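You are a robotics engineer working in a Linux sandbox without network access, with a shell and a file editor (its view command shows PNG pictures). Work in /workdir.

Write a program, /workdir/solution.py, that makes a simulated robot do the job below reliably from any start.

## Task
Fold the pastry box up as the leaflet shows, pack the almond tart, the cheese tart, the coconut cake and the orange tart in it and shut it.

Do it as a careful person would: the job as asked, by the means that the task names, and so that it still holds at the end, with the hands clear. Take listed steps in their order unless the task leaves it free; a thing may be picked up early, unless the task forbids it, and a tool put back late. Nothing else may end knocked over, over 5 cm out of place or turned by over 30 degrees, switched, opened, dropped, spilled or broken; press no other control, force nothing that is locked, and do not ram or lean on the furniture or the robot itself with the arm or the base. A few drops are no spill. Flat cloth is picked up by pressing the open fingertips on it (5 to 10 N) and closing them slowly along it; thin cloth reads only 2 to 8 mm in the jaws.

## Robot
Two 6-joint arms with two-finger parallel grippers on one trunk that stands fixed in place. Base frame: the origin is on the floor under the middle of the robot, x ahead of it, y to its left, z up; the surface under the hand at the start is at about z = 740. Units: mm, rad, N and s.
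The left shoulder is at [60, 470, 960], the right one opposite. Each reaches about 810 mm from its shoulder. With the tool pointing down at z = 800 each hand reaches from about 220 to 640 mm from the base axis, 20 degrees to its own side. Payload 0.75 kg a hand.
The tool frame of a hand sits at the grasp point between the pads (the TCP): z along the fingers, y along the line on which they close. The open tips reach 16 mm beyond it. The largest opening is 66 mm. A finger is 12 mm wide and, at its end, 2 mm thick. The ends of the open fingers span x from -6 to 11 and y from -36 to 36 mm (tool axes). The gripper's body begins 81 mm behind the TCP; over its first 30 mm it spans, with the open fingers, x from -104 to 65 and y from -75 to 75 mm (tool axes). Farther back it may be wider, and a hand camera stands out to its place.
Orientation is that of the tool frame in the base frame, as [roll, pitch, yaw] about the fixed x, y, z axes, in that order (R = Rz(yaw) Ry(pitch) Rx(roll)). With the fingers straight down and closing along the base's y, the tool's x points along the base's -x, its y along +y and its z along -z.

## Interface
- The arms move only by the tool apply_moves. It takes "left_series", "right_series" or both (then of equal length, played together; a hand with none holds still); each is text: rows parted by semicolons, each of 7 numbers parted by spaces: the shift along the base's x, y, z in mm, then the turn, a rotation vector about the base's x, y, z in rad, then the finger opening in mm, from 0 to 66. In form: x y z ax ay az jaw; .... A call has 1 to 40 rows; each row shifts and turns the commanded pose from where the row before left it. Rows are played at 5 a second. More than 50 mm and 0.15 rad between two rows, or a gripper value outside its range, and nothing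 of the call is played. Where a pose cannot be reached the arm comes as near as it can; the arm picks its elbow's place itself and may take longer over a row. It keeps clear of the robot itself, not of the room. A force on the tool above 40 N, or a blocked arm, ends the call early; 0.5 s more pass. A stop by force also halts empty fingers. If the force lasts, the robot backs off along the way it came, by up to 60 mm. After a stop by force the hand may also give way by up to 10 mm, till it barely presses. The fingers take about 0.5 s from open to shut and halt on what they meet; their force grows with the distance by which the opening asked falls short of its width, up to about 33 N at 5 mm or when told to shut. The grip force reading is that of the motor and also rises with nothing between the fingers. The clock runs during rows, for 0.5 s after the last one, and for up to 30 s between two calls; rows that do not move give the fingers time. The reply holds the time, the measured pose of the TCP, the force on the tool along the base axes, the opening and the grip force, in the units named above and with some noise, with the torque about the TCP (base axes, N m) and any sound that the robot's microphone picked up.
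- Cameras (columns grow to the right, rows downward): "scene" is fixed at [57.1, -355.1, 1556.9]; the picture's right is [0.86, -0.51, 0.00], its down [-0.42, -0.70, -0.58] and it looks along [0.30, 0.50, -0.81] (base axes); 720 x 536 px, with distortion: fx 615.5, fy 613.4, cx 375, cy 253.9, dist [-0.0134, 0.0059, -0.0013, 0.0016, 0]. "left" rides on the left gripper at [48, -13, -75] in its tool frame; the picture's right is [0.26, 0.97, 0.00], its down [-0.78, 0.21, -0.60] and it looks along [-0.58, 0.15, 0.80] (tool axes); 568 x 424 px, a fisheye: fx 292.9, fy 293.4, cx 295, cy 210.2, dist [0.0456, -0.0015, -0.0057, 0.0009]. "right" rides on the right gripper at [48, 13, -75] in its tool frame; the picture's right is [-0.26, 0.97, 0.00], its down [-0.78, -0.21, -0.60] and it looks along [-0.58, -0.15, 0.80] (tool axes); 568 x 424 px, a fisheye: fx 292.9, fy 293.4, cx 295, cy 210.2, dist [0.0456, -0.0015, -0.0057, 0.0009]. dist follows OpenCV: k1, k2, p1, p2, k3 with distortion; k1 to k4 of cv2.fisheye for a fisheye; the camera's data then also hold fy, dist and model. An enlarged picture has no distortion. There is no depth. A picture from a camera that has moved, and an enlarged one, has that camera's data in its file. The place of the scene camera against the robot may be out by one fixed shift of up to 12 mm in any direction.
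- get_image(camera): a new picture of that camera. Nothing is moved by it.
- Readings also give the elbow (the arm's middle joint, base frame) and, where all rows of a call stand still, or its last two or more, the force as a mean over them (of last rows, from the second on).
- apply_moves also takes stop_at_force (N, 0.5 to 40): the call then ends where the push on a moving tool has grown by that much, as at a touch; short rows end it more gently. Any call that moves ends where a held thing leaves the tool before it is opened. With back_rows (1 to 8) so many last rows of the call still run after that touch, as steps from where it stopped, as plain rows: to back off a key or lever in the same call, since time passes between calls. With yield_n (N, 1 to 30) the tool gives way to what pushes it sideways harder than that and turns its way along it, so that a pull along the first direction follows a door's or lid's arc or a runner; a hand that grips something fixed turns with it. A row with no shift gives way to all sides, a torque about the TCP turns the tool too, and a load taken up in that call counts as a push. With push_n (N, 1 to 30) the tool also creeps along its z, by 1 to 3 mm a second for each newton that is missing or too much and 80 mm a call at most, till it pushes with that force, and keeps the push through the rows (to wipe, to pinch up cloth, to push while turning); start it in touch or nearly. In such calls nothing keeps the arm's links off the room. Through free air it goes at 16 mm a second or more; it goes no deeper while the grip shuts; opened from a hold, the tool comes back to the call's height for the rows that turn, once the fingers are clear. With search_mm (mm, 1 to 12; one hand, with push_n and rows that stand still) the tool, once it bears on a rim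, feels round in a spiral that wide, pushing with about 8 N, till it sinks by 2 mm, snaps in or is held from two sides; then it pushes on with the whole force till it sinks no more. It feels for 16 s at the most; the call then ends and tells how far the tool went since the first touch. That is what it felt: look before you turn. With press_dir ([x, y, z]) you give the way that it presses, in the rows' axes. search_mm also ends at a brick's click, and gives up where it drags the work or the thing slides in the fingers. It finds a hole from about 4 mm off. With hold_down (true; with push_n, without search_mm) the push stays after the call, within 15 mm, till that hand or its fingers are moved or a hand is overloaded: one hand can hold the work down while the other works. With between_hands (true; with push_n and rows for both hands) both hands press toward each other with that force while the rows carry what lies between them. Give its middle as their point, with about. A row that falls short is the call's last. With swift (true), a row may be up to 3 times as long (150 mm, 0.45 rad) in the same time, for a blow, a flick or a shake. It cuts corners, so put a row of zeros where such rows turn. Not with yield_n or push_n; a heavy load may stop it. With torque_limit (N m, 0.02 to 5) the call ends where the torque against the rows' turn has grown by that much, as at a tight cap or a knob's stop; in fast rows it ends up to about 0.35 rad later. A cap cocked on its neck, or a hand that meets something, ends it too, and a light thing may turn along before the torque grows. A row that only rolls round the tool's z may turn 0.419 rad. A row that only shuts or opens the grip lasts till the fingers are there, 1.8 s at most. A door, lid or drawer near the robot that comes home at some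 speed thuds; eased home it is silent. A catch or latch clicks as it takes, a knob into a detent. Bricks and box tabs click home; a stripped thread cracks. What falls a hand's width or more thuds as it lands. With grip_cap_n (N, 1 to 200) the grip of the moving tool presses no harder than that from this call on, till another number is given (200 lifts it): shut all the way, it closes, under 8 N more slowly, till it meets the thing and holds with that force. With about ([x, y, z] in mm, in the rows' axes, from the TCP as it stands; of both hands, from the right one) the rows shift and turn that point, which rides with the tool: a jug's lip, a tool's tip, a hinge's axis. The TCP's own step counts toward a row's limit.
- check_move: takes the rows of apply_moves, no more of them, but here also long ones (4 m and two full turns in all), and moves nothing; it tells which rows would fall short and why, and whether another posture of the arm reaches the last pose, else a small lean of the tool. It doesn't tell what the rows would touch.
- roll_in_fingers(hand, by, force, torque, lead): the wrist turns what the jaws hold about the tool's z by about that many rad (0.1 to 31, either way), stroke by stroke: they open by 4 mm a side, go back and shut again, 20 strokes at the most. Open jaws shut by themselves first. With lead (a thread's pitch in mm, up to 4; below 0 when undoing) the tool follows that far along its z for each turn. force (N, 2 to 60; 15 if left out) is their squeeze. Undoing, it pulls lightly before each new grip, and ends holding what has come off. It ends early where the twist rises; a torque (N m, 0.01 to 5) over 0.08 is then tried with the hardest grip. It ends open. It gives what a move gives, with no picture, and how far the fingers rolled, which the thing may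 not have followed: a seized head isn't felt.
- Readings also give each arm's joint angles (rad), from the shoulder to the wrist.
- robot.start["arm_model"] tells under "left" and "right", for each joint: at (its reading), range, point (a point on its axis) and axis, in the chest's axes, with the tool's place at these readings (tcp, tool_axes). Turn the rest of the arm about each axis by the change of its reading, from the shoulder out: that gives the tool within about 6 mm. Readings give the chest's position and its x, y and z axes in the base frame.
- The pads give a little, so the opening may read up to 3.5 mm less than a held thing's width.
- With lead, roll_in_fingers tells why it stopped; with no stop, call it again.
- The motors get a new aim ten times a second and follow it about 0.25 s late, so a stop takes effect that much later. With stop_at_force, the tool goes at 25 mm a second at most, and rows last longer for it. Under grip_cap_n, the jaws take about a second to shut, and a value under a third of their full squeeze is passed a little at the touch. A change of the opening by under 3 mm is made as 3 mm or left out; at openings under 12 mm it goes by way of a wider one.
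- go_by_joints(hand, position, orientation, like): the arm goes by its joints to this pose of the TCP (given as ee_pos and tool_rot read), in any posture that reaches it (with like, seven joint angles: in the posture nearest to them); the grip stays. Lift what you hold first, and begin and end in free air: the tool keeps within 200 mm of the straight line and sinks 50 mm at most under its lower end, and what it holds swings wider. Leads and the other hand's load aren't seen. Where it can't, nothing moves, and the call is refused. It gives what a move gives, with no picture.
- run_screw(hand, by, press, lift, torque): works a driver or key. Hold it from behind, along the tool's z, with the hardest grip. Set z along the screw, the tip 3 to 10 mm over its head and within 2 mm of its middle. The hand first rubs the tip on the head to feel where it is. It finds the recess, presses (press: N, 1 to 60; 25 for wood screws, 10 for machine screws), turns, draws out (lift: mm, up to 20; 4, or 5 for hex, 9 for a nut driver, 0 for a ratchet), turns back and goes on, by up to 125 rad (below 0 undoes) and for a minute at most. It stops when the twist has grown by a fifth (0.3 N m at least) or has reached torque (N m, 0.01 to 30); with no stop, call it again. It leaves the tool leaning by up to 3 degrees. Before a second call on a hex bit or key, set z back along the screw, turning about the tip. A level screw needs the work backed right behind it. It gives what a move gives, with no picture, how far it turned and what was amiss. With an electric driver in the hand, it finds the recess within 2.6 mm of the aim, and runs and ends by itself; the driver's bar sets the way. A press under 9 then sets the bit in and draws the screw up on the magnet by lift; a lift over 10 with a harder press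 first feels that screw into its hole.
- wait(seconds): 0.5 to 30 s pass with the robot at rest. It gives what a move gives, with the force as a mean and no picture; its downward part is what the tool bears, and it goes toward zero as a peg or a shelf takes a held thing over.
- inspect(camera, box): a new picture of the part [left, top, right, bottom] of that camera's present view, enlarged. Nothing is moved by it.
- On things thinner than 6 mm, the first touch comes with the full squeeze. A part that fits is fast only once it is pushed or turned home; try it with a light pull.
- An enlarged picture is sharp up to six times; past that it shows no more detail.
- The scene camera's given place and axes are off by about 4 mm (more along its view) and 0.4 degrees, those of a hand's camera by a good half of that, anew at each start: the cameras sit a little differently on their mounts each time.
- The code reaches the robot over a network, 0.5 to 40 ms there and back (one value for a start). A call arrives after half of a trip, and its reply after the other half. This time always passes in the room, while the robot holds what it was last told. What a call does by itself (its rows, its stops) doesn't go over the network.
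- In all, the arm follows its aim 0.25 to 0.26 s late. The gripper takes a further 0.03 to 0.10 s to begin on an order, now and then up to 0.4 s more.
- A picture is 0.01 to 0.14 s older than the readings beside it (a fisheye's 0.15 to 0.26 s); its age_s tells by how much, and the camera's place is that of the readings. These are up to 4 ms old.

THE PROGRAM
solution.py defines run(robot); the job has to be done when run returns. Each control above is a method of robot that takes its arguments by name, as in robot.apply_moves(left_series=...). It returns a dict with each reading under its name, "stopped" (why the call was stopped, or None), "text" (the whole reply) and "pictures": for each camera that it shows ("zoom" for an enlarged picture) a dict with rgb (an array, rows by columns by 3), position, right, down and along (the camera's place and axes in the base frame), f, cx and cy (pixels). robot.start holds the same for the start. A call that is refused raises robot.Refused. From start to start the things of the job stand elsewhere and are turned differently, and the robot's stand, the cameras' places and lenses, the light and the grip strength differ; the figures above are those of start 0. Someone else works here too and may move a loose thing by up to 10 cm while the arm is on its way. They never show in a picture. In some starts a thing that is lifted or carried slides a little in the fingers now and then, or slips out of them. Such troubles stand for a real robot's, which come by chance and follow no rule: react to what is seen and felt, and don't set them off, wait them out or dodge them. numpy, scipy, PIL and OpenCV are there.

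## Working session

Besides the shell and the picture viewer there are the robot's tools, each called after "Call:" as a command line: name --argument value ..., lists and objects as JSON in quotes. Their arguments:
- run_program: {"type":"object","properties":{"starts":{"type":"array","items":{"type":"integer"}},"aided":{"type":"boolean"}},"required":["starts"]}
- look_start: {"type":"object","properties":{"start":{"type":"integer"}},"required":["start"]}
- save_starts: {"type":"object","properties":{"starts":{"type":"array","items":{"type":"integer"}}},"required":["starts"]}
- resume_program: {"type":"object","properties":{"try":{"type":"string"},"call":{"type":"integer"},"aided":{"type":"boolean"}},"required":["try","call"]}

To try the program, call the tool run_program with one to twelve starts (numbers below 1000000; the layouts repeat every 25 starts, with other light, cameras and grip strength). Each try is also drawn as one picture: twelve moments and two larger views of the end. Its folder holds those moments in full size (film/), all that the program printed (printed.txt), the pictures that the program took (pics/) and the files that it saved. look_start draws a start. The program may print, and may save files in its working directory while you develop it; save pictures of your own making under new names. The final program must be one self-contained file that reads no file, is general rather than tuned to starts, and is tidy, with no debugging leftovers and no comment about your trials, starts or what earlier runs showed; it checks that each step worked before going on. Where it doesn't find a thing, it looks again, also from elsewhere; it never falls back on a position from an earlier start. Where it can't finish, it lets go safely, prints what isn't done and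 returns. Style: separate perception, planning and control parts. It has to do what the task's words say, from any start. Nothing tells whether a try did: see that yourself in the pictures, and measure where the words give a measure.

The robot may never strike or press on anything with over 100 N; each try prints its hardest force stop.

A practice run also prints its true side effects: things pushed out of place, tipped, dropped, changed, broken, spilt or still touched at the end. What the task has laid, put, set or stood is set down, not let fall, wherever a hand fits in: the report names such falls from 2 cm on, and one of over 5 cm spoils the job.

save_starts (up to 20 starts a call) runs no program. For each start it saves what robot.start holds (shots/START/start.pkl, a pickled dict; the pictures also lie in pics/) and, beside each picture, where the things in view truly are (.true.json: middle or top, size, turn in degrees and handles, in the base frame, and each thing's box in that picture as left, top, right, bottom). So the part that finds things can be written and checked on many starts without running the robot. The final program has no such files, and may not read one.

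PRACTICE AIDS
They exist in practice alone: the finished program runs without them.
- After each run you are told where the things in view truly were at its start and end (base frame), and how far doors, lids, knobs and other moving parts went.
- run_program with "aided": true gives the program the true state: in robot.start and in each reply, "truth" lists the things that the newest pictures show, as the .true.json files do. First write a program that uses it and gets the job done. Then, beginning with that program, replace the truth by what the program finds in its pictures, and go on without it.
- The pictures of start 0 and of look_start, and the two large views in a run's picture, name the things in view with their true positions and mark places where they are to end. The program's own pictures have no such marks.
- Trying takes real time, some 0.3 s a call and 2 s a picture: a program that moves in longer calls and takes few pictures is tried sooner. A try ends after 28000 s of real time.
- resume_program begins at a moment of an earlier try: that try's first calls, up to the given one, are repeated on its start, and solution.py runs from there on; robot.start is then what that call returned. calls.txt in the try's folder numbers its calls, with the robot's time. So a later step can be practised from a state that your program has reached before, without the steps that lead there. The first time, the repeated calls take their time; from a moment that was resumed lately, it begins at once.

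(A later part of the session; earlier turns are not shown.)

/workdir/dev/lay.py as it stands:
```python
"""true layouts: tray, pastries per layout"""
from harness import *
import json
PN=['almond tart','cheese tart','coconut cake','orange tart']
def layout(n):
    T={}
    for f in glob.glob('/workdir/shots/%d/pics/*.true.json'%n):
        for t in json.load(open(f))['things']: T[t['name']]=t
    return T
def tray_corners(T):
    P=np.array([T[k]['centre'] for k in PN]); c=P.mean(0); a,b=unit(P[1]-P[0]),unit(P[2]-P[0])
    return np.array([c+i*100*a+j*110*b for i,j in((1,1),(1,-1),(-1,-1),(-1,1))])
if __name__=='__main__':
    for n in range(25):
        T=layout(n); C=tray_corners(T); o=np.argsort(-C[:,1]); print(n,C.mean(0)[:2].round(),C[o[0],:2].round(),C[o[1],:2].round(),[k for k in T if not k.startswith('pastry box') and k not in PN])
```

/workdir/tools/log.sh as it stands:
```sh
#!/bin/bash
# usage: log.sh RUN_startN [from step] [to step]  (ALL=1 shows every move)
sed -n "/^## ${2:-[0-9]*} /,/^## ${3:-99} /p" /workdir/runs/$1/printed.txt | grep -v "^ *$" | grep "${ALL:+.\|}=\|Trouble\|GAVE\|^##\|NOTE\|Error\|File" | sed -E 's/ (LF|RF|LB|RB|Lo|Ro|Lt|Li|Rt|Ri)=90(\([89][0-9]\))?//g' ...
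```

```bash
cd /workdir && cat src/f2_folding.py
```

```text
# ---------------------------------------------------------------------------
# The job: folding. Each step starts from the box as it was last seen, and so may be tried again.
# ---------------------------------------------------------------------------

CREASE_TIME = 11


class Folder(Worker):

    def __init__(self, robot):
        super().__init__(robot)
        self.clicks_before = {}

    def prise_ear(self, wall):
        """Raise a flat ear by the friction of a fingertip on its edge; it stays a little raised."""
        ear = f"left {wall} ear"
        if self.box.angles[ear] + self.box.angles[wall] > 14:
            return
        above, near, down, *arc, away = prising(self.box, wall)
        toward_holder = unit((self.right.tip - down)[:3, 3] * (1, 1, 0))
        force = 7.5 * unit(toward_holder - self.box.frame[:3, 1])
        with self.bending({ear: 27}):
            self.travel("left", above, then=[near])
            self.rig.move("left", [self.left.bearing(down, -2 * EZ)], 40)
            self.rig.move("left", [self.left.bearing(arc[0], force - 4 * EZ)], 40)
            self.rig.move("left", [self.left.bearing(tip, force) for tip in arc[1:]], 200)
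            self.rig.move("left", [away])
        self.look(["left"])
        self.expect(ear, 14)

    def take_ear(self, grip):
        """Pass the lower finger under a raised ear from the side, and shut the fingers on it."""
        beside = beside_ear(self.box, grip)
        self.travel("left", drawn_back(beside, 45), 56, then=[beside])
        self.rig.settle("left", within=2.5)
        self.rig.move("left", [grip], 80)
        self.rig.move("left", [25, 15, 8, 3], 100)
        self.pinch()

    def slide_blank(self, place):
        """Slide the flat blank by its back ear."""
        with self.held_down():
            self.prise_ear("back")
            _, grip, _, there = carrying(self.box, place)
            with self.bending({"left back ear": 28}):
                self.take_ear(grip)
        self.rig.move("left", [there], 90)
        self.box = self.box.at(*place)
        self.rig.move("left", [15, 35, 56, beside_ear(self.box, there), drawn_back(beside_ear(self.box, there), 45)])

    def slide_box(self, place):
        with self.bending({f"left {wall} ear": self.box.angles[f"left {wall} ear"] for wall in END}):
            self.take("left", handle(self.box), 38)
            for stretch in sliding(self.box, place):
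                way = [self.box.at(*each) for each in stretch]
                self.box = way[1]
                self.rig.move("left", [shifted(handle(box), EZ) for box in way], 90)
                self.box = way[2]
            self.let_go("left")
        self.park("left")

    def stand_at(self, place, slack=1):
        """Bring the box to a place, unless it is there."""
        self.place = place
        if place and not self.box.near(place, slack):
            (self.slide_box if self.box.angles["back"] > 25 else self.slide_blank)(place)
            self.look()
            if not self.box.near(place):
                raise Failed("the box has not come along")

    def raise_wall(self, wall, place):
        """Take a wall by its left ear, fold it up, and leave the box at a place."""
        start = self.box.angles[wall]
        with self.held_down():
            self.prise_ear(wall)
            with self.bending({wall: start, f"left {wall} ear": 3}):
                self.take_ear(wall_grip(self.box, wall, start))
        self.rig.move("left", [wall_grip(self.box, wall, angle) for angle in np.linspace(start, 134, 7)[1:]])
        self.box = self.box.folded({wall: 73})
        self.rig.wait(5)
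        self.rig.move("left", [wall_grip(self.box, wall, angle) for angle in (115, 90)] + [wall_grip(self.box, wall, 78, 3)])
        self.box = self.box.at(*place)
        self.rig.move("left", [wall_grip(self.box, wall, 78, 3)], 100)
        self.let_go("left")
        self.look()
        self.expect(wall, 50)
        self.place = place

    def square_wall(self, wall):
        """Press a raised wall so far over that it springs back to square."""
        def push(*angles):
            return [wall_push(self.box, wall, angle) for angle in angles]

        first, *way = push(*np.linspace(self.box.angles[wall] - 20, 142, 7))
        aside = self.box.frame[:3, :3] @ (vec(25, 200, 15) if wall == "back" else vec(0, 0, 35))
        with self.held_down(), self.bending({wall: 90, **{f"{side} {wall} ear": -14 for side in SIGN}}):
            self.travel("left", shifted(first, aside), 0, then=[first])
            self.rig.move("left", way, 90)
            for angle in range(150, 167, 3):
                self.rig.move("left", push(angle), 40)
                self.rig.wait(1)
                if self.left.tip[2, 3] < push(153.7)[0][2, 3] or np.linalg.norm(self.left.force) > 27:
                    break
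            self.rig.wait(CREASE_TIME - 2)
            self.rig.move("left", push(135, 120, 105), 80)
            self.rig.move("left", push(90, 72), 25)
            self.rig.move("left", [first, shifted(first, aside)], 200)
        self.look()
        self.expect(wall, 83)

    def fold_back_ear(self, side):
        way = [ear_push(self.box, side, angle) for angle in np.linspace(self.box.angles[f"{side} back ear"] - 22, 146, 9)]
        self.travel("left", drawn_back(way[0], 70), 0, then=way[:1])
        for part in (way[1:4], way[4:6], way[6:8], way[8:]):
            self.rig.move("left", part, 100)
            self.rig.correct("left", SIDEWAYS_JOINTS)
        self.rig.wait(CREASE_TIME)
        clear = ear_push(self.box, side, 65)
        self.rig.move("left", [ear_push(self.box, side, 120), ear_push(self.box, side, 92), clear, drawn_back(clear, 80)])

    def fold_front_ear(self, side):
        way = [ear_grip(self.box, side, angle) for angle in np.linspace(self.box.angles[f"{side} front ear"], 152, 9)]
        self.take("left", way[0], 30)
        self.rig.move("left", way[1:])
        self.rig.wait(CREASE_TIME)
        self.rig.move("left", [ear_grip(self.box, side, angle) for angle in (130, 110, 91)])
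        self.let_go("left", 22)

    def fold_ears(self, side):
        ears = {f"{side} back ear": self.fold_back_ear, f"{side} front ear": self.fold_front_ear}
        with self.held_down(by_front=side == "right"):
            for ear, fold in ears.items():
                if self.box.angles[ear] < 78:
                    with self.bending({ear: 88}):
                        fold(side)
        self.look()
        for ear in ears:
            self.expect(ear, 74)

    def balance_lid(self):
        """Set the lid a little forward, so that its weight no longer pulls the back wall over."""
        lean = 90 - self.box.angles["back"] - self.box.angles["lid"]
        if lean > 2.5:
            start = lid_push(self.box, -2 * lean - 10)
            aside = 100 * self.box.frame[:3, 1]
            way = [lid_push(self.box, angle) for angle in (0, 10, min(10 + 1.3 * lean, 26), 8, -8)]
            with self.bending({"back": 90, "lid": 2}):
                self.travel("left", shifted(start, aside), 0, then=[start])
                self.rig.move("left", [*way, shifted(way[-1], aside)], 100)

    def fork_side(self, side):
        """Pass the lower finger under a flat side's free edge, which rises as the box is tipped back."""
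        self.travel("left", under_side(self.box, side, -22, 30), then=[under_side(self.box, side, -16, 6)])
        self.rig.move("right", [self.right.joints_for(front_grip(self.box)), front_grip(self.box, 8.5)], 80)
        self.rig.move("left", [under_side(self.box, side, 4, 5), under_side(self.box, side, 16, 9)], 50)
        self.press_down(front_grip(self.box))
        self.follow_holder()

    def curl_side(self, side):
        """Take a side by its free edge and break its three creases in.

        Of the two that lie close together, a push makes the first give and a pull the second.
        Only if they then share the fold do the tabs both clear the floor and reach their slots.
        """
        def grip(*angles):
            return side_grip(self.box, side, *angles)

        self.fork_side(side)
        self.rig.move("left", [grip(30, 22)], 60)
        self.rig.move("left", [50, 35, 20, 10, 3])
        self.pinch()
        outward = side_frame(self.box, side)[:3, 1]
        for outer, curl, pull in ((31, 24, -7), (33, 48, -7), (34, 76, -6), (20, 88, 4), (12, 108, 5), (32, 80, 0), (56, 58, 0)):
            self.rig.move("left", [self.left.bearing(grip(outer, curl), pull * unit(outward + np.tan(rad(outer)) * EZ))])
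            self.follow_holder()
        rest = grip(24, 56)
        self.rig.move("left", [rest, 30, drawn_back(rest, 50)])

    def roll_side(self, side):
        """Roll a side up, over its ears and down until its tabs meet the floor."""
        self.follow_holder()
        start = vec(self.box.angles[f"{side} outer"], self.box.curl(side))
        first, jaw = rolling(self.box, side, *start - (2, 6), 14)
        outside = shifted(first, 45 * side_frame(self.box, side)[:3, 1] + 5 * EZ)
        self.travel("left", drawn_back(outside, 50), jaw, then=[outside, first])
        for part in (((36, 54), (50, 57), (64, 62)), ((77, 72), (86, 88)), ((88, 104), (88, 120)), ((88, 140), (89, 160))):
            self.rig.move("left", [rolling(self.box, side, *np.maximum(angles, start)) for angles in part], 60)
            self.rig.correct("left", SIDEWAYS_JOINTS)
            self.follow_holder()

    def clicked(self, side):
        """Whether tabs have clicked since work on a side began."""
        return self.rig.clicks > self.clicks_before[side]

    def pinch_side(self, side, height):
        """Pinch a rolled side, and ease the grip while drawing its tabs down into the floor. Tells whether it has closed."""
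        for lift in (2, 6, 10):
            self.rig.move("left", [(over_wall(self.box, side, height + lift), 0), 0, 0], 30)
            closed = self.left.opening < 11
            if closed:
                break
        for drop, grip in ((1, 5), (4, 3), (7, 3), (12, 6)):
            if not self.clicked(side):
                self.rig.move("left", [over_wall(self.box, side, height - drop), 0], 20, grip)
        self.rig.move("left", [20, 40])
        return closed or self.clicked(side)

    def close_side(self, side):
        with self.bending(side_angles(side, 89, 176)):
            if self.box.curl(side) < 135:
                self.roll_side(side)
            else:
                self.travel("left", over_wall(self.box, side, RIM + 25), then=[over_wall(self.box, side, 19)])
            for height in (self.left.tip[2, 3] - TABLE, 19, 17, 21):
                if self.pinch_side(side, height):
                    break
            self.rig.move("left", [over_wall(self.box, side, RIM + 25)])
        if not self.clicked(side):
            self.look(["left"])
            self.expect(f"{side} outer", 84)

    def press_side(self, side):
        """Press a side's inner wall home."""
        self.follow_holder()
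        ridge = on_ridge(self.box, side)
        self.travel("left", shifted(ridge, 28 * EZ), then=[shifted(ridge, 8 * EZ)])
        self.rig.move("left", [ridge, self.left.bearing(ridge, -15 * EZ)], 30)
        self.rig.move("left", [self.left.joints_for(ridge), shifted(ridge, 40 * EZ)])

    def fold_side(self, side):
        self.clicks_before.setdefault(side, self.rig.clicks)
        with self.held_down(by_front=True):
            if side == "left":
                self.balance_lid()
            if self.box.curl(side) < 38:
                with self.bending(side_angles(side, 24, 56)):
                    self.curl_side(side)
            if not self.clicked(side):
                self.close_side(side)
            self.press_side(side)
            if not self.clicked(side):
                raise Failed(f"the tabs of the {side} side have not clicked")
            self.box = self.box.folded({**side_angles(side, 90, 180), **{f"{side} {wall} ear": 90 for wall in END}})
        self.look()

    def fold_wing(self, hand):
        """Fold the wing that is nearer to a hand, while the other hand has the lid."""
        side = OTHER[hand]
        start = self.box.angles[f"{side} wing"]
        if start < 15:
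            self.take(hand, wing_grip(self.box, side, start))
            self.rig.move(hand, [wing_grip(self.box, side, angle) for angle in (26, 52, 22)])
            self.let_go(hand)
            start, self.box = 22, self.box.folded({f"{side} wing": 22})
        first, jaw = wing_push(self.box, side, start - 42)
        self.travel(hand, drawn_back(first, 65), jaw, then=[first])
        for part in (np.linspace(start, 110, 4), (132, 153)):
            self.rig.move(hand, [wing_push(self.box, side, angle) for angle in part], 80)
            self.rig.settle(hand, within=2)
        self.rig.wait(CREASE_TIME)
        self.rig.move(hand, [wing_push(self.box, side, angle) for angle in (125, 95, 60)])
        self.rig.move(hand, [drawn_back(self.rig.arms[hand].aim, 70)])

    def fold_wings(self):
        for hand, side in OTHER.items():
            if self.box.angles[f"{side} wing"] < 85:
                self.take(side, tuck_grip(self.box, hand))
                with self.bending({f"{side} wing": 90, "lid": 2}):
                    self.fold_wing(hand)
                self.let_go(side)
        self.park("right")
        self.look()
        for side in SIGN:
            self.expect(f"{side} wing", 85)

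    def fold_tuck(self):
        """Fold the tuck only part way, since its spring is to keep the lid shut, and leave the lid leaning back."""
        way = [tuck_grip(self.box.folded({"lid": lid, "tuck": tuck}), "right")
               for lid, tuck in ((-12, 25), (-26, 60), (-41, 100), (-31, 80), (-21, 58))]
        with self.held_down(by_front=True), self.bending({"lid": -17, "tuck": 56}):
            self.take("left", tuck_grip(self.box, "right"))
            self.rig.move("left", way[:3], 100)
            self.rig.wait(CREASE_TIME)
            self.rig.move("left", way[3:], 100)
            self.let_go("left")
        self.look()
        self.expect("tuck", 42)
        self.expect("lid", -30, -7)
```

```bash
cd /workdir && cat src/f3_job.py src/e_control.py
```

```text
# ---------------------------------------------------------------------------
# The job: packing and shutting, and the order of all steps
# ---------------------------------------------------------------------------

PASTRY_GRIP, TRIES = 2.5, 5


class Job(Folder):

    def __init__(self, robot):
        super().__init__(robot)
        self.packed = {}        # the spot of each pastry that is in the box
        self.taken_at = None    # where the right hand took the pastry that it has

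    def survey(self):
        """Where each pastry stands that is not yet packed."""
        names = [name for name in PASTRIES if name not in self.packed]
        tops, colours = [], []
        for target in (*TRAY_TARGETS, self.box.place[:2]):
            view = self.view_from("right", table_gaze(target))
            for top in find_pastries(view, target, 260):
                if not self.box.holds(top) and all(np.linalg.norm(top - other) > 35 for other in tops):
                    tops.append(top)
                    colours.append(filling_colour(view, top))
            if len(tops) >= len(names):
                return {name: tops[index] for name, index in zip(names, tell_apart(names, colours))}
        raise Failed("a pastry is not to be seen")

    def bring_to_tray(self):
        self.park("left")
        tops = list(self.survey().values())
        middle = np.mean(tops, 0)
        place = packing_place(self.box, find_tray(self.view_from("right", table_gaze(middle)), middle), tops)
        self.park("right")
        self.stand_at(place)

    def has_pastry(self):
        return 36 < self.right.opening < 57

    def carry_pastry(self, steps, speed):
        self.rig.move("right", steps, speed, PASTRY_GRIP, carrying=True)
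        if not self.has_pastry():
            raise Failed("the fingers do not have the pastry")

    def grasp(self, near, grip):
        for tip, speed in ((near, 100), (grip, 50)):
            self.rig.move("right", [tip], speed)
            self.rig.settle("right", within=1.8)
        self.taken_at = grip
        self.carry_pastry([0, 0], 80)

    def pick_up(self, top, tilt, others):
        """Look at a pastry from close by, and lift it with a light grip."""
        for _ in range(3):
            seen = find_pastries(self.view_from("right", picking(self.box, top, tilt, others)[0]), top, 30)
            if not seen:
                raise Failed("the pastry is no longer where it was")
            top, moved = seen[0], np.linalg.norm(seen[0] - top)
            if moved < 12:
                break
        above, grip = picking(self.box, top, tilt, others)
        self.grasp(drawn_back(grip, 22), grip)
        self.carry_pastry([shifted(grip, 25 * EZ), shifted(above, 30 * EZ)], 80)

    def set_down(self, down):
        over = shifted(down, 27 * EZ)
        self.carry_pastry([over], 80)
        self.rig.settle("right", PASTRY_GRIP, 1.5)
        self.rig.move("right", [down], 50, PASTRY_GRIP)
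        self.rig.move("right", [RELEASE_JAW, RELEASE_JAW], grip=PASTRY_GRIP)
        self.taken_at = None
        self.rig.move("right", [over], 100)

    def view_box(self):
        view = self.view("right")
        if not stands_still(view, self.box):
            raise Failed("the box is no longer where it was")
        return view

    def put_in(self, spot):
        """Set the pastry that the hand has down on its spot."""
        before_box = shifted(drawn_back(over_box(self.box, spot), 40), -60 * self.box.frame[:3, 0])
        self.right.trim = np.zeros(6)
        self.carry_pastry([self.right.joints_for(before_box)], 150)
        self.view_box()
        self.carry_pastry([over_box(self.box, spot)], 100)
        self.rig.settle("right", PASTRY_GRIP, 3)
        self.set_down(placing(self.box, spot))
        self.rig.move("right", [over_box(self.box, spot)], 100)

    def free_spots(self):
        return [spot for spot in SPOTS if spot not in self.packed.values()]

    def newly_packed(self):
        """Look into the box. Gives a pastry that has come into it, if any, and the free spot nearest to that."""
        def off(pair):
            return np.linalg.norm(pair[0] - spot_top(self.box, pair[1]))

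        self.travel("right", inside_gaze(self.box))
        tops = [top for top in find_pastries(self.view_box(), self.box.place, 70)
                if self.box.holds(top) and all(off((top, spot)) > PASTRY_RADIUS for spot in self.packed.values())]
        return min(itertools.product(tops, self.free_spots()), default=None, key=off)

    def straighten(self, top, spot):
        """Set a pastry in the box right if it has come down beside its spot, so far as the fingers can get at it."""
        x, y, _ = carry(inverse(self.box.frame), top)
        grip = placing(self.box, spot._replace(x=np.clip(x, spot.x - 6, spot.x + 6), y=y))
        others = [spot_top(self.box, other) for other in self.packed.values()]
        if np.hypot(x - spot.x, y - spot.y) > 7 and abs(x - spot.x) < 15 and fingers_fit(self.box, grip, RELEASE_JAW, others, 0):
            self.travel("right", over_box(self.box, spot), RELEASE_JAW)
            self.grasp(shifted(grip, 27 * EZ), grip)
            self.set_down(placing(self.box, spot))
            self.rig.move("right", [over_box(self.box, spot)], 100)

    def pack(self, name):
        found = self.newly_packed()
        if not found:
            others = self.survey()
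            top = others.pop(name)
            spot = spot_for(top, others.values(), self.free_spots())
            self.pick_up(top, spot.tilt, others.values())
            self.put_in(spot)
            found = self.newly_packed()
        if not found:
            raise Failed("the pastry is not in the box")
        self.straighten(*found)
        self.packed[name] = found[1]

    def withdraw(self):
        """Put a pastry that is still in the fingers back, before letting go of everything."""
        if self.taken_at is not None and self.has_pastry():
            with suppress(Failed):
                self.carry_pastry([shifted(tip, (TABLE + 110 - tip[2, 3]) * EZ) for tip in (self.right.tip, self.taken_at)], 80)
                self.set_down(self.taken_at)
        self.taken_at = None
        super().withdraw()

    def reach_tuck(self, touch):
        """Bring a right fingertip down on the outside of the tuck."""
        first, jaw = touch(self.box, self.box.angles["lid"], self.box.angles["tuck"])
        clear = shifted(first, -15 * self.box.panel_frames()["tuck"][:3, 2])
        self.travel("right", drawn_back(clear, 50), jaw, then=[clear])
        self.rig.move("right", [first], 60)

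    def draw_lid_over(self):
        """Draw the lid forward by its tuck. With that bent square the push runs along the lid, and doesn't tip the box."""
        lid = self.box.angles["lid"]
        self.reach_tuck(tuck_push)
        way = [(lid + 3, 78), *((angle, 98) for angle in np.linspace(lid + 8, 48, 6))]
        self.rig.move("right", [tuck_push(self.box, *angles) for angles in way], 70)
        self.rig.wait(4)
        self.rig.move("right", [tuck_push(self.box, *angles) for angles in ((36, 88), (26, 70), (14, 45))], 70)
        self.rig.move("right", [drawn_back(self.right.aim, 60)])

    def tuck_in(self):
        """Bend the tuck well past square, and steer it down inside the front wall."""
        lid = min(self.box.angles["lid"], 53)
        self.reach_tuck(tuck_pinch)
        for part in ([(lid + 3, 78), (0.7 * lid + 16, 95), (0.3 * lid + 37, 100), (53, 108)], [(60, 126)]):
            self.rig.move("right", [tuck_pinch(self.box, *angles) for angles in part], 50)
            self.rig.settle("right", within=2)
        self.rig.move("right", [tuck_pinch(self.box, 72, 116)], 40)
        if apart(self.right.aim, self.right.tip)[0] > 13:
            raise Failed("the tuck has caught on the front wall")

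    def press_lid(self):
        way = [pressing_home(self.box, angle) for angle in (73, 83, 92)]
        self.rig.move("right", [*((tip, JAW_MAX) for tip in way), self.right.bearing(way[-1], -5 * EZ)], 40)
        self.rig.wait(CREASE_TIME)
        self.right.trim = np.zeros(6)
        self.rig.move("right", [self.right.joints, shifted(self.right.tip, 70 * EZ)], 60)

    def shut(self):
        """Shut the lid with the right hand, while the left one keeps the box from sliding back."""
        stop, self.place = backstop(self.box), None
        self.travel("left", drawn_back(stop, 70), then=[drawn_back(stop, 15)])
        self.rig.settle("left", within=2)
        self.rig.move("left", [stop], 40)
        if self.box.angles["lid"] < 15:
            with self.bending({"lid": 26, "tuck": 56}):
                self.draw_lid_over()
            self.look(["right"])
            self.expect("lid", 15)
        with self.bending({"lid": 90}):
            if self.box.angles["lid"] < 68:
                self.tuck_in()
            else:
                self.travel("right", pressing_home(self.box, 50))
            self.press_lid()
        self.box = self.box.folded({"tuck": 90, "back": 90})
        self.let_go("left", JAW_MAX)
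        self.park("left")
        self.unsure = ["lid"]
        self.look()
        self.unsure.append("tuck")
        self.expect("lid", 177 - self.box.angles["back"])
        self.park("right")

    def steps(self):
        return [
            ("finding the flat box", self.calibrate),
            ("bringing the flat box into reach", partial(self.stand_at, BACK_WALL_PLACE)),
            ("raising the back wall", partial(self.raise_wall, "back", BACK_WALL_PLACE)),
            ("squaring the back wall", partial(self.square_wall, "back")),
            ("making room for the front wall", partial(self.stand_at, FRONT_WALL_PLACE)),
            ("raising the front wall", partial(self.raise_wall, "front", LEFT_SIDE_PLACE)),
            ("squaring the front wall", partial(self.square_wall, "front")),
            ("folding the left ears", partial(self.fold_ears, "left")),
            ("folding the left side", partial(self.fold_side, "left")),
            ("turning the box round", partial(self.stand_at, RIGHT_SIDE_PLACE)),
            ("folding the right ears", partial(self.fold_ears, "right")),
            ("folding the right side", partial(self.fold_side, "right")),
            ("folding the wings", self.fold_wings),
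            ("folding the tuck", self.fold_tuck),
            ("bringing the box to the tray", self.bring_to_tray),
            *((f"packing the {name}", partial(self.pack, name)) for name in PASTRIES),
            ("shutting the box", self.shut),
        ]

    def attempt(self, words, step):
        """Do a step; where it goes wrong, let go, look and begin it again. Tells whether it is done."""
        slack, self.unsure = 1, []
        for _ in range(TRIES):
            try:
                self.stand_at(self.place, slack)
                step()
                return True
            except Failed as trouble:
                print(f"Trouble in {words}: {trouble}.")
                slack = 0.3 if isinstance(trouble, Unreachable) else 1
            if self.calibration:
                self.withdraw()
                with suppress(Failed):
                    self.look()
        return False


def run(robot):
    job = Job(robot)
    steps = job.steps()
    while steps and job.attempt(*steps[0]):
        del steps[0]
    print(f"Not done: {', '.join(words for words, _ in steps)}." if steps else "The box is folded, packed and shut.")
# ---------------------------------------------------------------------------
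# Control: the two arms
# ---------------------------------------------------------------------------

SIDEWAYS_JOINTS = vec(1, 0, 0, 1, 0, 1)
OUT_OF_REACH = "out of reach"


class Stopped(Failed):
    """The robot ended a move early."""


class Arm:
    """One arm: its calibration, its last command and its last readings. Joint angles are the true ones."""

    def __init__(self, hand):
        self.hand = hand
        self.offsets = np.zeros(6)      # true joint angles less the motors' readings
        self.direction = np.zeros(6)    # the way each joint moved last
        self.trim = np.zeros(6)         # added to the command to cancel what a load bends
        self.goal = self.command = self.read = self.tcp = self.force = None
        self.jaw = self.opening = JAW_MAX
        self.grip, self.command_known = 200, False

    def take(self, reply):
        name = self.hand + "_"
        self.tcp = pose(reply[name + "ee_pos"], Rotation.from_euler("xyz", reply[name + "tool_rot"]).as_matrix())
        self.read = np.delete(reply[name + "joint angles"], 2)
        self.force, self.opening = np.array(reply[name + "contact_force"]), reply[name + "opening"]

    def calibrate(self, offsets):
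        self.goal, self.offsets = self.goal + offsets - self.offsets, offsets

    @property
    def joints(self):
        return self.read + self.offsets

    @property
    def tip(self):
        """Where the hand truly is."""
        return forward(self.hand, self.joints)

    @property
    def aim(self):
        """Where the hand was last sent."""
        return forward(self.hand, self.goal)

    def joints_for(self, tip, like=None):
        joints = backward(self.hand, tip, like)
        if not within_range(joints - self.offsets, 0.02):
            raise Unreachable(f"a joint of the {self.hand} arm ends before {np.round(deg(joints))}")
        return joints

    def bearing(self, tip, force):
        """The joint angles that make the hand push with a force on something that it meets at a pose."""
        joints = self.joints_for(tip, self.goal)
        return joints + joint_give(self.hand, joints, np.asarray(force, float))

    def sample(self, steps, speed):
        """Joint angles and openings, five a second, for a list of steps.

        A step is a pose (reached in a straight line), joint angles (reached by the joints),
        an opening, or a pair of one of the first two and an opening.
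        """
        q, jaw, out = self.goal, self.jaw, []
        reach, swing = speed / 5, min(0.125, speed / 700)
        for step in steps:
            if np.isscalar(step):
                out += [(q, float(step))] * (1 + int(abs(step - jaw) / 25))
                jaw = float(step)
                continue
            target, new_jaw = step if isinstance(step, tuple) else (step, jaw)
            if target.ndim == 1:
                marks = [forward(self.hand, joints) for joints in np.linspace(q, target, 7)]
                length = 6 * np.max([apart(a, b) / (reach, swing) for a, b in zip(marks, marks[1:])])
                path = np.linspace(q, target, 2 + int(max(length, np.abs(target - q).max() / 0.2)))[1:]
            else:
                here, path = forward(self.hand, q), [q]
                for share in np.linspace(0, 1, 2 + int(max(apart(here, target) / (reach, swing))))[1:]:
                    last, new = path[-1], self.joints_for(blend(here, target, share), path[-1])
                    path += list(np.linspace(last, new, 2 + int(np.abs(new - last).max() / 0.2))[1:])
                path = path[1:]
            out += [(p, jaw + (new_jaw - jaw) * (k + 1) / len(path)) for k, p in enumerate(path)]
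            q, jaw = path[-1], new_jaw
        return out

    def rows(self, samples):
        """The rows that lead through these samples, with the joints' lag made up for."""
        out = []
        for q, jaw in samples:
            self.direction = np.clip(self.direction + (q - self.goal) / rad(0.08), -1, 1)
            motors = q - self.offsets + self.trim - joint_lag(self.hand, q, self.direction)
            command = forward(self.hand, motors) @ inverse(TCP_TO_TIP)
            share = 1 / max(1, *apart(self.command, command) / (49.5, 0.148))
            shift = command[:3, 3] - self.command[:3, 3]
            spin = turn_of(command[:3, :3] @ self.command[:3, :3].T)
            out.append(" ".join(f"{v:.5f}" for v in (*shift * share, *spin * share, np.clip(jaw, 0, JAW_MAX))))
            self.goal, self.command, self.jaw = q, blend(self.command, command, share), jaw
        return ";".join(out)


class Rig:
    """The robot's calls in terms of true hand poses."""

    def __init__(self, robot):
        self.robot = robot
        self.arms = {hand: Arm(hand) for hand in HANDS}
        self.clicks = 0
        self.take(robot.start)

    def take(self, reply):
        for arm in self.arms.values():
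            arm.take(reply)
        self.time = reply["time"]
        self.clicks += reply["text"].count("click")
        return reply

    def call(self, control, **arguments):
        try:
            return self.take(control(**arguments))
        except self.robot.Refused as refusal:
            raise Stopped(f"a move was refused: {refusal}") from None

    def wait(self, seconds):
        self.call(self.robot.wait, seconds=seconds)

    def picture(self, camera):
        self.wait(0.5)
        joints = self.arms[camera].read if camera in HANDS else None
        return View(self.robot.get_image(camera=camera)["pictures"][camera], camera, joints)

    def reset(self, hand, joints):
        """Go by the joints to a pose given outright, so that the command is known exactly."""
        arm = self.arms[hand]
        motors = joints - arm.offsets
        tcp = forward(hand, motors) @ inverse(TCP_TO_TIP)
        self.call(self.robot.go_by_joints, hand=hand, position=tcp[:3, 3].tolist(), like=np.insert(motors, 2, 0).tolist(),
                  orientation=Rotation.from_matrix(tcp[:3, :3]).as_euler("xyz").tolist())
        arm.goal, arm.command, arm.trim, arm.command_known = joints, tcp, np.zeros(6), True

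    def play(self, arm, samples, grip):
        """One call's worth of samples. Tells why it ended early, if it did."""
        before = arm.goal, arm.command, arm.jaw
        try:
            reply = self.call(self.robot.apply_moves, grip_cap_n=grip, **{arm.hand + "_series": arm.rows(samples)})
        except Stopped:
            arm.goal, arm.command, arm.jaw = before
            raise
        arm.grip = grip
        if reply["stopped"]:
            for each in self.arms.values():
                each.command, each.command_known = each.tcp, False
            sag = 0.45 * joint_lag(arm.hand, arm.goal, 0)
            arm.command = forward(arm.hand, arm.read - sag) @ inverse(TCP_TO_TIP)
        elif OUT_OF_REACH in reply["text"]:
            arm.command, arm.command_known = arm.tcp, False
            return OUT_OF_REACH
        return reply["stopped"]

    def move(self, hand, steps, speed=150, grip=200, carrying=False):
        """Play steps (see Arm.sample); speed is in mm a second, grip the most that the fingers squeeze.

        Card that springs off a finger ends a call as a lost load does; unless carrying, the move then goes on.
        """
        arm, other = self.arms[hand], self.arms[OTHER[hand]]
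        samples, restarts = arm.sample(steps, speed), 0
        while samples:
            stopped = self.play(arm, samples[:40], grip)
            if not stopped:
                samples = samples[40:]
                continue
            sprung = re.search(r"row (\d+).*held thing left", stopped)
            if carrying or not sprung or restarts > 3:
                arm.goal, arm.trim = arm.joints, np.zeros(6)
                raise (Unreachable if stopped == OUT_OF_REACH else Stopped)(f"a move ended early ({stopped})")
            self.play(other, [(other.goal, other.jaw)], other.grip)
            samples, restarts = samples[int(sprung[1]) - 1:], restarts + 1

    def correct(self, hand, joints=1):
        """Trim the command by what these joints fall short."""
        arm = self.arms[hand]
        arm.trim = np.clip(arm.trim + 0.7 * joints * (arm.goal - arm.joints), -0.12, 0.12)

    def settle(self, hand, grip=200, within=1.0):
        """Trim the command until the free hand is where it was sent."""
        arm = self.arms[hand]
        for at_rest in (False, True, True, True):
            if apart(arm.aim, arm.tip)[0] < within:
                return
            if at_rest:
                short = arm.goal - arm.joints
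                arm.direction = np.clip(arm.direction + np.clip(short / rad(0.4), -1, 1), -1, 1)
                self.correct(hand)
            self.move(hand, [arm.goal], grip=grip)
```

```bash
cd /workdir && time tools/py dev/dry.py 99 11 14 2>&1 | tail -30
```

```text
layout 11
Traceback (most recent call last):
  File "/workdir/dev/dry.py", line 49, in <module>
    step()
    ~~~~^^
  File "/workdir/src/f2_folding.py", line 66, in stand_at
    (self.slide_box if self.box.angles["back"] > 25 else self.slide_blank)(place)
    ~~~~~~~~~~~~~~~~~~~~~~~~~~~~~~~~~~~~~~~~~~~~~~~~~~~~~~~~~~~~~~~~~~~~~~^^^^^^^
  File "/workdir/src/f2_folding.py", line 43, in slide_blank
    self.prise_ear("back")
    ~~~~~~~~~~~~~~^^^^^^^^
  File "/workdir/src/f2_folding.py", line 28, in prise_ear
    self.look(["left"])
    ~~~~~~~~~^^^^^^^^^^
  File "/workdir/src/f1_worker.py", line 90, in look
    views += [self.view_from(hand, tip) for hand, tip in gazes[first:first + 2]]
              ~~~~~~~~~~~~~~^^^^^^^^^^^
  File "/workdir/src/f1_worker.py", line 50, in view_from
    self.travel(hand, tip)
    ~~~~~~~~~~~^^^^^^^^^^^
  File "/workdir/src/f1_worker.py", line 27, in travel
    self.rig.move(hand, then, 120)
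    ~~~~~~~~~~~~~^^^^^^^^^^^^^^^^^
  File "/workdir/dev/dry.py", line 15, in move
    st=min(stand_gaps(arm_points(hand,q,j)).min() for q,j in sm); warn=''
ValueError: min() iterable argument is empty
real	0m0.662s
user	0m0.744s
sys	0m0.059s
```

```bash
cd /workdir && sed -n 8,22p dev/dry.py
```

```text
        s.arms={h:Arm(h) for h in HANDS}; s.time=0; s.clicks=0; s.robot=s; s.n=0
        for h,a in s.arms.items(): a.goal=a.read=PARKED[h]; a.force=np.zeros(3)
    def reset(s,*a): pass
    def wait(s,t): s.time+=t
    def move(s,hand,steps,speed=150,grip=200,**k):
        a=s.arms[hand]; sm=a.sample(steps,speed); s.time+=len(sm)/5+.5; s.n+=1; s.clicks+=1
        qs=np.array([q for q,j in sm]); who=sys._getframe(1).f_code.co_name
        st=min(stand_gaps(arm_points(hand,q,j)).min() for q,j in sm); warn=''
        if st<12: warn+=' STAND %.0f'%st
        if not all(within_range(q,.075) for q in qs): warn+=' NEARLIMIT'
        if np.abs(qs[:,4]).min()<rad(10): warn+=' SINGULAR'
        o=s.arms[OTHER[hand]]; from scipy.spatial import cKDTree; T=cKDTree(arm_points(o.hand,o.goal,o.jaw)); d=min(T.query(arm_points(hand,q,j))[0].min() for q,j in sm)
        if d<(45 if V['on'] else 12): warn+=' ARMS %.0f'%d
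        if V['on']:
            c=min(clearance(hand,q,j,s.job.box) for q,j in sm)[1]
```

```bash
cd /workdir && cat src/d2_plan_folds.py
```

```text
# ---------------------------------------------------------------------------
# Planning: the hands' poses for each fold. A crease keeps only about two thirds
# of a bend, and that only if it is held a while, so each one is bent well past square.
# ---------------------------------------------------------------------------

# Where the box is stood so that the left hand can work on it and the right one hold it: x, y and heading.
BACK_WALL_PLACE, FRONT_WALL_PLACE = (310, 288, -2), (378, 288, -20)
LEFT_SIDE_PLACE, RIGHT_SIDE_PLACE = (377, 272, -1), (355, 195, -197)
# Where the folded box is turned on its way to the tray.
TURNING_POINT = (335, 205)
# Where along each side the hand works, and how far it leans so as to clear the lid.
ROLLING_SPOT = {"left": (-25, 14), "right": (8, 0)}
# A back ear's angle, and the heading, tilt and roll with which the hand then passes under the lid's wing.
EAR_PUSH = {"left": [(-15, -100, 40, 0), (55, -80, 40, 0), (120, -75, 40, 0), (146, -63, 40, 0)],
            "right": [(-35, 120, 42, 0), (0, 102, 42, -10), (40, 75, 35, -25), (75, 45, 28, -35),
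                      (110, 30, 25, -35), (146, 25, 30, -28)]}


def by_finger(point, heading, tilt, jaw, flip=1, finger=-1):
    """The pose of a hand that leans along its closing line, with its rear (-1) or fore (1) fingertip at a point."""
    return pointing(point, leaning(heading, tilt), -flip * level(heading)) @ pose((0, finger * flip * jaw / 2, 0))


def swung(name, angle, point):
    """Where a point of a panel goes as its crease bends."""
    return carry(hinge(PANELS[name].pivot, PANELS[name].axis, angle), point)


def workable(hand, poses, jaw, box):
    """Whether the arm can go through these poses with all but its fingers clear."""
    joints = None
    for tip in poses:
        try:
            joints = backward(hand, tip, joints)
        except Unreachable:
            return False
        points = arm_points(hand, joints, jaw)
        if not within_range(joints, JOINT_MARGIN) or gaps(points[2 * len(FINGER):], box).min() < 4 or stand_gaps(points).min() < 18:
            return False
    return True


def first_workable(hand, options, jaw, box):
    for poses in options:
        if workable(hand, poses, jaw, box):
            return poses
    raise Unreachable(f"the {hand} hand has no room")


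def holding_down(box, force):
    """The pose in which the right hand's open fingers press a flat part of the box on the table."""
    spots = [("right inner", (0, -190)), ("right outer", (0, -125)), ("right inner", (30, -200)),
             ("right inner", (-25, -205)), ("floor", (0, -50)), ("back", (97, -60)), ("right front ear", (-97, -120))]
    points = [carry(box.frame, (*spot, CARD)) for name, spot in spots if box.panel_frames()[name][2, 2] > 0.995]
    for swing, point, tilt in itertools.product((0, 20, 40), points, range(25, 55, 5)):
        heading = bearing_from("right", point) + swing
        tip = pointing(point, leaning(heading, tilt), level(heading + 90))
        try:
            joints = backward("right", tip)
        except Unreachable:
            continue
        postures = joints, joints + joint_give("right", joints, -force * EZ)
        if joints[4] > rad(18) and all(
                within_range(q, 0.07) and stand_gaps(arm_points("right", q, JAW_MAX)).min() > 20 for q in postures):
            return tip @ pose((-4, 0, 0))
    raise Unreachable("the right hand cannot hold the box")


def front_grip(box, raised=0):
    """The pose of the right hand that has the box by the near end of its front wall, and has raised that by an angle."""
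    y, heading, tilt = (-72, 90, 45) if box.frame[1, 1] > 0 else (38, -90, 41)
    return box.frame @ hinge(WALL_X * EX, EY, raised) @ pointing((-WALL_X - 1, y, 46), leaning(heading, tilt), level(heading + 90))


def prising(box, wall):
    """Poses in which a fingertip comes down beside the edge of a wall's left ear, meets it and takes it up."""
    edge = vec(92 * END[wall], EAR_EDGE, 0)
    way = [edge + (0, 10, 60), edge + (0, 8, 12), edge + (0, 6, -2),
           *(swung(f"left {wall} ear", angle, edge) for angle in (0, 15, 30, 45)), edge + (0, 20, 55)]
    return first_workable("left", ([box.frame @ by_finger(point, -90, 12, JAW_MAX, flip) for point in way]
                                   for flip in (1, -1)), JAW_MAX, box)


def wall_grip(box, wall, wall_angle=0, ear_angle=None, slant=39):
    """The pose of the hand that has a wall by its left ear, which is raised enough for the hand to clear the table."""
    end, ear = END[wall], f"left {wall} ear"
    if ear_angle is None:
        ear_angle = np.interp(wall_angle, (0, 20, 45, 70, 90, 115, 134), (54, 48, 35, 15, 0, -8, -12))
    grip = pointing((end * (WALL_X + 32), 116, CARD / 2), -level(90 - slant * end), end * EZ)
    return box.folded({wall: wall_angle, ear: ear_angle}).panel_frames()[ear] @ grip


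def beside_ear(box, grip):
    """The pose from which the open hand comes level to a grip on a left ear."""
    return shifted(grip, 32 * box.frame[:3, 1] + 2 * EZ)


def carrying(box, place):
    """Poses in which the hand comes to the raised back ear, has it, and has brought the flat blank to a place."""
    def poses(slant, roll):
        grip, there = (rolled(wall_grip(state, "back", slant=slant), roll) for state in (box, box.at(*place)))
        return [drawn_back(beside_ear(box, grip), 45), grip, blend(grip, there, 0.5), there]

    return first_workable("left", itertools.starmap(poses, itertools.product((0, -25, 25), (0, 180))), JAW_MAX, box)


def wall_push(box, wall, angle):
    """The pose of the shut fingers that push a wall over to an angle."""
    point = swung(wall, angle, (END[wall] * (WALL_X + 49), 68 if wall == "back" else 22, -4))
    if wall == "back":
        return box.frame @ rolled(pointing(point, leaning(-150, np.interp(angle, (90, 145), (52, 32))), level(120)), -40)
    point[2] = max(point[2], 50 * (angle < 90))
    return box.frame @ pointing(point, leaning(0, 6), EY)


def ear_push(box, side, angle):
    """The pose of the shut fingers that push a back ear round, low down so that its wall stays up."""
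    s, marks = SIGN[side], np.array(EAR_PUSH[side], float).T
    heading, tilt, roll = (np.interp(angle, marks[0], values) for values in marks[1:])
    point = vec(WALL_X - 51 * np.sin(rad(angle)), s * (EAR_Y + 51 * np.cos(rad(angle))), 12)
    return box.frame @ rolled(pointing(point, leaning(heading, tilt), s * level(heading)), roll)


def ear_grip(box, side, angle):
    """The pose of the hand that has a front ear from above."""
    s, ear = SIGN[side], f"{side} front ear"
    return box.folded({ear: angle}).panel_frames()[ear] @ pointing((-WALL_X - 35, s * 122, CARD / 2), EX, -EZ)


def lid_push(box, angle):
    """The pose of the shut fingers that tip the upright lid forward."""
    point = carry(box.folded({"back": 91, "lid": angle}).panel_frames()["lid"], (245, 60, -3))
    return pointing(point, leaning(box.heading - 100, 60), level(box.heading))


def side_frame(box, side):
    """The box's frame, turned so that this side lies toward its y."""
    return rolled(box.frame, 90 - 90 * SIGN[side])


def side_angles(side, outer, curl):
    """The creases of a side whose inner wall is curled over from the outer one by an angle."""
    top = np.interp(curl, (0, 170, 180), (0, 76, 90))
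    return {f"{side} outer": outer, f"{side} top": top, f"{side} inner": curl - top}


def side_panels(outer, curl):
    """The frames of a side's outer and inner wall in its side frame."""
    frames = Box(0, 0, 0, side_angles("left", outer, curl)).panel_frames()
    return [shifted(frames[f"left {part}"], -TABLE * EZ) for part in ("outer", "inner")]


def under_side(box, side, depth, height):
    """The pose of the open hand whose lower fingertip is this deep under a side's free edge."""
    return side_frame(box, side) @ by_finger((-37 if side == "left" else 22, SIDE_EDGE - depth, height), -90, 36, JAW_MAX)


def side_grip(box, side, outer, curl):
    """The pose of the hand that has a side's inner wall by its free edge."""
    x, slant = (-37, 8) if side == "left" else (22, 0)
    grip = pointing((x, SIDE_EDGE - 29, CARD / 2), level(slant - 90), -EZ)
    return side_frame(box, side) @ side_panels(outer, curl)[1] @ grip


def rolling(box, side, outer, curl, back_off=0):
    """The pose and opening that have a side's outer wall at one angle and its inner wall curled over by another.

    The fore fingertip drives the inner wall, at first so near its crease that only the outer wall gives;
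    the rear one comes to keep that from springing open. If the side is curled past square, it has to raise it too.
    """
    outer_wall, inner_wall = side_panels(outer, curl)
    x, lean = ROLLING_SPOT[side]
    fore = carry(inner_wall, (x, np.interp(outer + curl, (130, 172, 203, 244), (178, 196, 204, 213)), -back_off))
    rear = carry(outer_wall, (x, OUTER_Y + 33, 0))
    rear[2] = min(rear[2], fore[2])
    tilt, jaw = deg(np.arctan2(fore[2] - rear[2], rear[1] - fore[1])), min(np.linalg.norm(rear - fore), JAW_MAX)
    if tilt > 50 and curl > 90:
        return side_frame(box, side) @ by_finger(carry(outer_wall, (x, OUTER_Y + 50, -back_off)), -90, 48, JAW_MAX), JAW_MAX
    if tilt > 50:
        tilt, jaw = 50, min(jaw, max(fore[2] - 16, 0))
    return side_frame(box, side) @ by_finger(fore, -90, tilt, jaw, finger=1) @ hinge(np.zeros(3), EY, -lean), jaw


def over_wall(box, side, height, spot=None):
    """The pose of the hand astride a finished side."""
    x, lean = spot or ROLLING_SPOT[side]
    return side_frame(box, side) @ pointing((x, EAR_Y, height), leaning(0, lean), EY)


def handle(box):
    """The pose of the left hand that has the box by the firmest part that stands up."""
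    if box.fast("right outer"):
        return over_wall(box, "right", 30, (34, 0))
    if box.fast("left outer"):
        return over_wall(box, "left", 30)
    if box.angles["front"] > 70:
        return ear_grip(box, "left", box.angles["left front ear"])
    return wall_grip(box, "back", box.angles["back"], box.angles["left back ear"])


def sliding(box, place):
    """The places through which the box is slid to a place, in stretches of three."""
    goals = [(*TURNING_POINT, place[2])] * bool(box.fast("right outer") and abs(place[2] - box.heading) > 25) + [place]
    return np.concatenate([np.linspace(start, goal, 4 + 3 * int(abs(goal[2] - start[2]) / 50))[1:]
                           for start, goal in zip([box.place] + goals, goals)]).reshape(-1, 3, 3)


def on_ridge(box, side):
    """The pose of the open hand whose fingers lie across a finished side, bearing on the inner edge of its top."""
    return side_frame(box, side) @ pointing((-8 * SIGN[side], 85, RIM), leaning(-90, 55), EX) @ pose((-9.6, 0, 14))


def tuck_grip(box, side):
    """The pose of the hand that has the tuck by its corner on one side."""
    s = SIGN[side]
    return box.panel_frames()["tuck"] @ pointing((TUCK_X + 30, s * 54, CARD / 2), -level(s * 52), -EZ)


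def wing_grip(box, side, angle):
    """The pose of the hand that has a wing."""
    s, wing = SIGN[side], f"{side} wing"
    return box.folded({wing: angle}).panel_frames()[wing] @ pointing((208, s * 110, CARD / 2), -level(s * 42), -EZ)


def wing_push(box, side, angle):
    """The pose and opening with which one fingertip pushes a wing round, the other coming to back up the lid."""
    s = SIGN[side]
    point = swung(f"{side} wing", angle, (214, s * (WING_Y + np.interp(angle, (20, 55, 95, 140), (39, 45, 45, 36))), 0))
    jaw = np.interp(angle, (90, 152), (62, point[2]))
    return box.panel_frames()["lid"] @ pointing(point - EZ * jaw / 2, -level(s * 42), -EZ), jaw
```

```bash
cd /workdir && sed -i 's/        a=s.arms\[hand\]; sm=a.sample(steps,speed); s.time+=len(sm)\/5+.5; s.n+=1; s.clicks+=1/        a=s.arms[hand]; sm=a.sample(steps,speed)\n        if not sm: return\n        s.time+=len(sm)\/5+.5; s.n+=1; s.clicks+=1/' dev/dry.py && ALL=1 W=150 tools/log.sh 073_start10 345 368
```

```text
(no output)
```

```bash
cd /workdir && cat tools/log.sh; ls runs | tail -12; sed -n 12,16p dev/dry.py
```

```text
#!/bin/bash
# usage: log.sh RUN_startN [from step] [to step]  (ALL=1 shows every move)
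sed -n "/^## ${2:-[0-9]*} /,/^## ${3:-99} /p" /workdir/runs/$1/printed.txt | grep -v "^ *$" | grep "${ALL:+.\|}=\|Trouble\|GAVE\|^##\|NOTE\|Error\|File" | sed -E 's/ (LF|RF|LB|RB|Lo|Ro|Lt|Li|Rt|Ri)=90(\([89][0-9]\))?//g' | cut -c1-${W:-140}
072_start4
072_start5
072_start6
072_start8
073_start1
073_start10
073_start11
073_start12
073_start13
073_start4
073_start5
073_start8
    def move(s,hand,steps,speed=150,grip=200,**k):
        a=s.arms[hand]; sm=a.sample(steps,speed)
        if not sm: return
        s.time+=len(sm)/5+.5; s.n+=1; s.clicks+=1
        qs=np.array([q for q,j in sm]); who=sys._getframe(1).f_code.co_name
```

```bash
cd /workdir && ALL=1 W=130 tools/log.sh 073_start10 12 13 | head -32; for r in 073_start1 073_start4 073_start5 073_start8 073_start13; do echo $r; W=130 tools/log.sh $r 12 13 | grep -o "box=([^)]*)\|[LR]w=[0-9.-]*" | tr '\n' ' '; echo; done
```

```text
## 12 folding the wings
  353 r [70 57 220] e[-1 3 -2] F17 j49.9 box=(362,205,742,166,0) B=89.5
  354 r [70 56 220] e[-1 2 -1] F17 j49.9 
  355 r [71 56 218] e[0 2 -3] F16 j1.9 
  357 l [68 -111 144] e[0 -1 1] F6 j51.0 
  358 l [68 -110 142] e[1 -0 -1] F3 j1.9 
  359 l [58 -109 143] e[0 -1 -0] F12 j1.9 box=(366,206,743,166,1) Rw=21.6
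  360 l [44 -147 189] e[1 -0 -1] F7 j29.9 Rw=20.2
  362 l [53 -89 147] e[-3 -20 -2] F16 j54.6 box=(389,184,742,156,0) lid=-2.9 tuck=-2.1 Rw=41.2
  363 l [53 -88 147] e[-3 -19 -2] F16 j54.6 
  364 l [53 -84 148] e[-3 -15 -2] F20 j54.7 box=(390,181,742,155,0) Rw=29.7
  365 l [49 -83 148] e[-6 -14 -1] F24 j54.8 box=(389,179,742,154,0)
  366 l [49 -81 148] e[-6 -12 -1] F25 j55.4 box=(385,176,742,152,0) Rw=31.9
  call 367 NOTE stopped in row 1 (left hand): the arm was blocked; the commanded pose is now the measured  []
  BLOCKED stopped in row 1 (left hand): the arm was blocked; the commanded pose is now the measured one [  5.4   4.5   0.  128.3  
Trouble in folding the wings: a move ended early (stopped in row 1 (left hand): the arm was blocked; the commanded pose is now the
  368 l [49 -80 149] e[1 1 0] F11 j65.4 box=(408,171,749,157,5) tuck=2.3 Rw=33.9
  369 l [52 -96 170] e[3 0 -0] F8 j65.4 box=(396,182,745,159,2) Rw=30.6
  370 l [52 -110 192] e[1 1 1] F8 j65.8 box=(370,196,743,164,1) lid=-1.3 tuck=-0.4 Rw=27.6
  371 l [53 -124 213] e[1 1 1] F8 j65.8 
  372 r [66 55 228] e[5 -2 8] F7 j31.9 
  373 r [69 72 253] e[8 -2 13] F16 j31.9 
  374 r [71 89 272] e[9 -2 14] F19 j31.9 
  375 r [72 105 291] e[9 -3 14] F17 j31.9 
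  385 LOOK 0.78 [ 372.4  194.3 -197. ] [370. 197. 164.] F=89 B=91 lid=-2 Rw=30(28) 1.3s
  387 r [68 56 220] e[-1 2 -2] F18 j49.9 
  388 r [69 56 220] e[-1 2 -2] F11 j49.9 
  389 r [69 56 220] e[-1 2 -2] F8 j1.9 
  391 l [55 -73 149] e[-1 -4 0] F10 j55.3 box=(378,193,744,163,2) tuck=1.6 Rw=113.6
  392 l [55 -73 149] e[-1 -4 0] F11 j55.3 
  393 l [55 -70 150] e[-0 -1 0] F2 j55.2 Rw=118.0
  394 l [59 -51 149] e[-1 -1 0] F13 j19.4 box=(373,196,743,163,1) Rw=156.6
073_start1
box=(352,202,742,167,0) Rw=0.2 Rw=22.3 Rw=20.4 box=(364,198,746,166,3) Rw=111.4 Rw=116.2 Rw=120.1 box=(357,202,745,167,3) Rw=159.2 box=(356,204,744,167,2) Rw=96.4 box=(356,204,742,167,0) box=(353,203,742,167,0) Lw=21.4 Lw=19.7 box=(357,207,742,169,0) Lw=101.3 Lw=104.1 Lw=108.7 box=(355,206,742,168,0) Lw=147.9 Lw=149.5 Lw=152.1 box=(353,205,742,167,0) Lw=91.1 Lw=91 Rw=95 
073_start4
box=(366,201,742,166,0) box=(368,201,742,165,1) Rw=21.3 box=(376,197,744,165,2) Rw=113.8 Rw=118.9 box=(370,201,743,166,1) Rw=160.2 box=(368,203,742,166,1) Rw=95.4 Lw=-0.1 box=(366,203,742,166,0) Lw=21.0 box=(369,206,742,168,0) Lw=103.5 Lw=109.9 Lw=150.5 Lw=90.5 Lw=93 Rw=95 
073_start5
box=(352,195,742,165,0) Rw=0.1 Rw=21.6 Rw=20.4 box=(363,189,745,163,3) Rw=111.2 Rw=116.0 Rw=118.9 box=(358,192,744,165,2) Rw=159.4 box=(356,195,744,166,2) Rw=96.2 box=(356,194,742,165,0) box=(354,195,742,166,0) Lw=21.0 box=(356,197,742,167,0) Lw=106.2 Lw=110.3 Lw=154.0 box=(354,197,742,166,0) Lw=93.0 Lw=92 Rw=95 
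073_start8
box=(352,194,742,166,0) box=(354,194,742,165,0) Rw=21.5 box=(363,190,745,165,3) Rw=113.8 Rw=118.2 box=(358,193,744,166,2) Rw=157.0 box=(356,196,744,166,2) Rw=94.4 box=(356,195,742,166,0) box=(354,195,742,166,0) Lw=21.4 box=(356,199,742,168,0) Lw=104.2 Lw=108.8 Lw=152.0 Lw=154.4 box=(355,197,742,167,0) Lw=92.7 Lw=92 Rw=94 
073_start13
box=(360,199,742,166,0) box=(360,201,743,167,2) box=(359,200,742,166,0) Rw=21.8 box=(367,197,744,165,2) Rw=116.3 Rw=118.5 Rw=122.0 box=(360,200,743,166,1) Rw=160.2 Rw=95.4 Lw=0.1 box=(358,200,742,166,0) Lw=21.4 Lw=20.1 box=(361,203,742,168,0) Lw=103.5 Lw=105.3 Lw=109.5 Lw=153.8 Lw=151.3 Lw=90.1 Lw=92 Rw=94 
```

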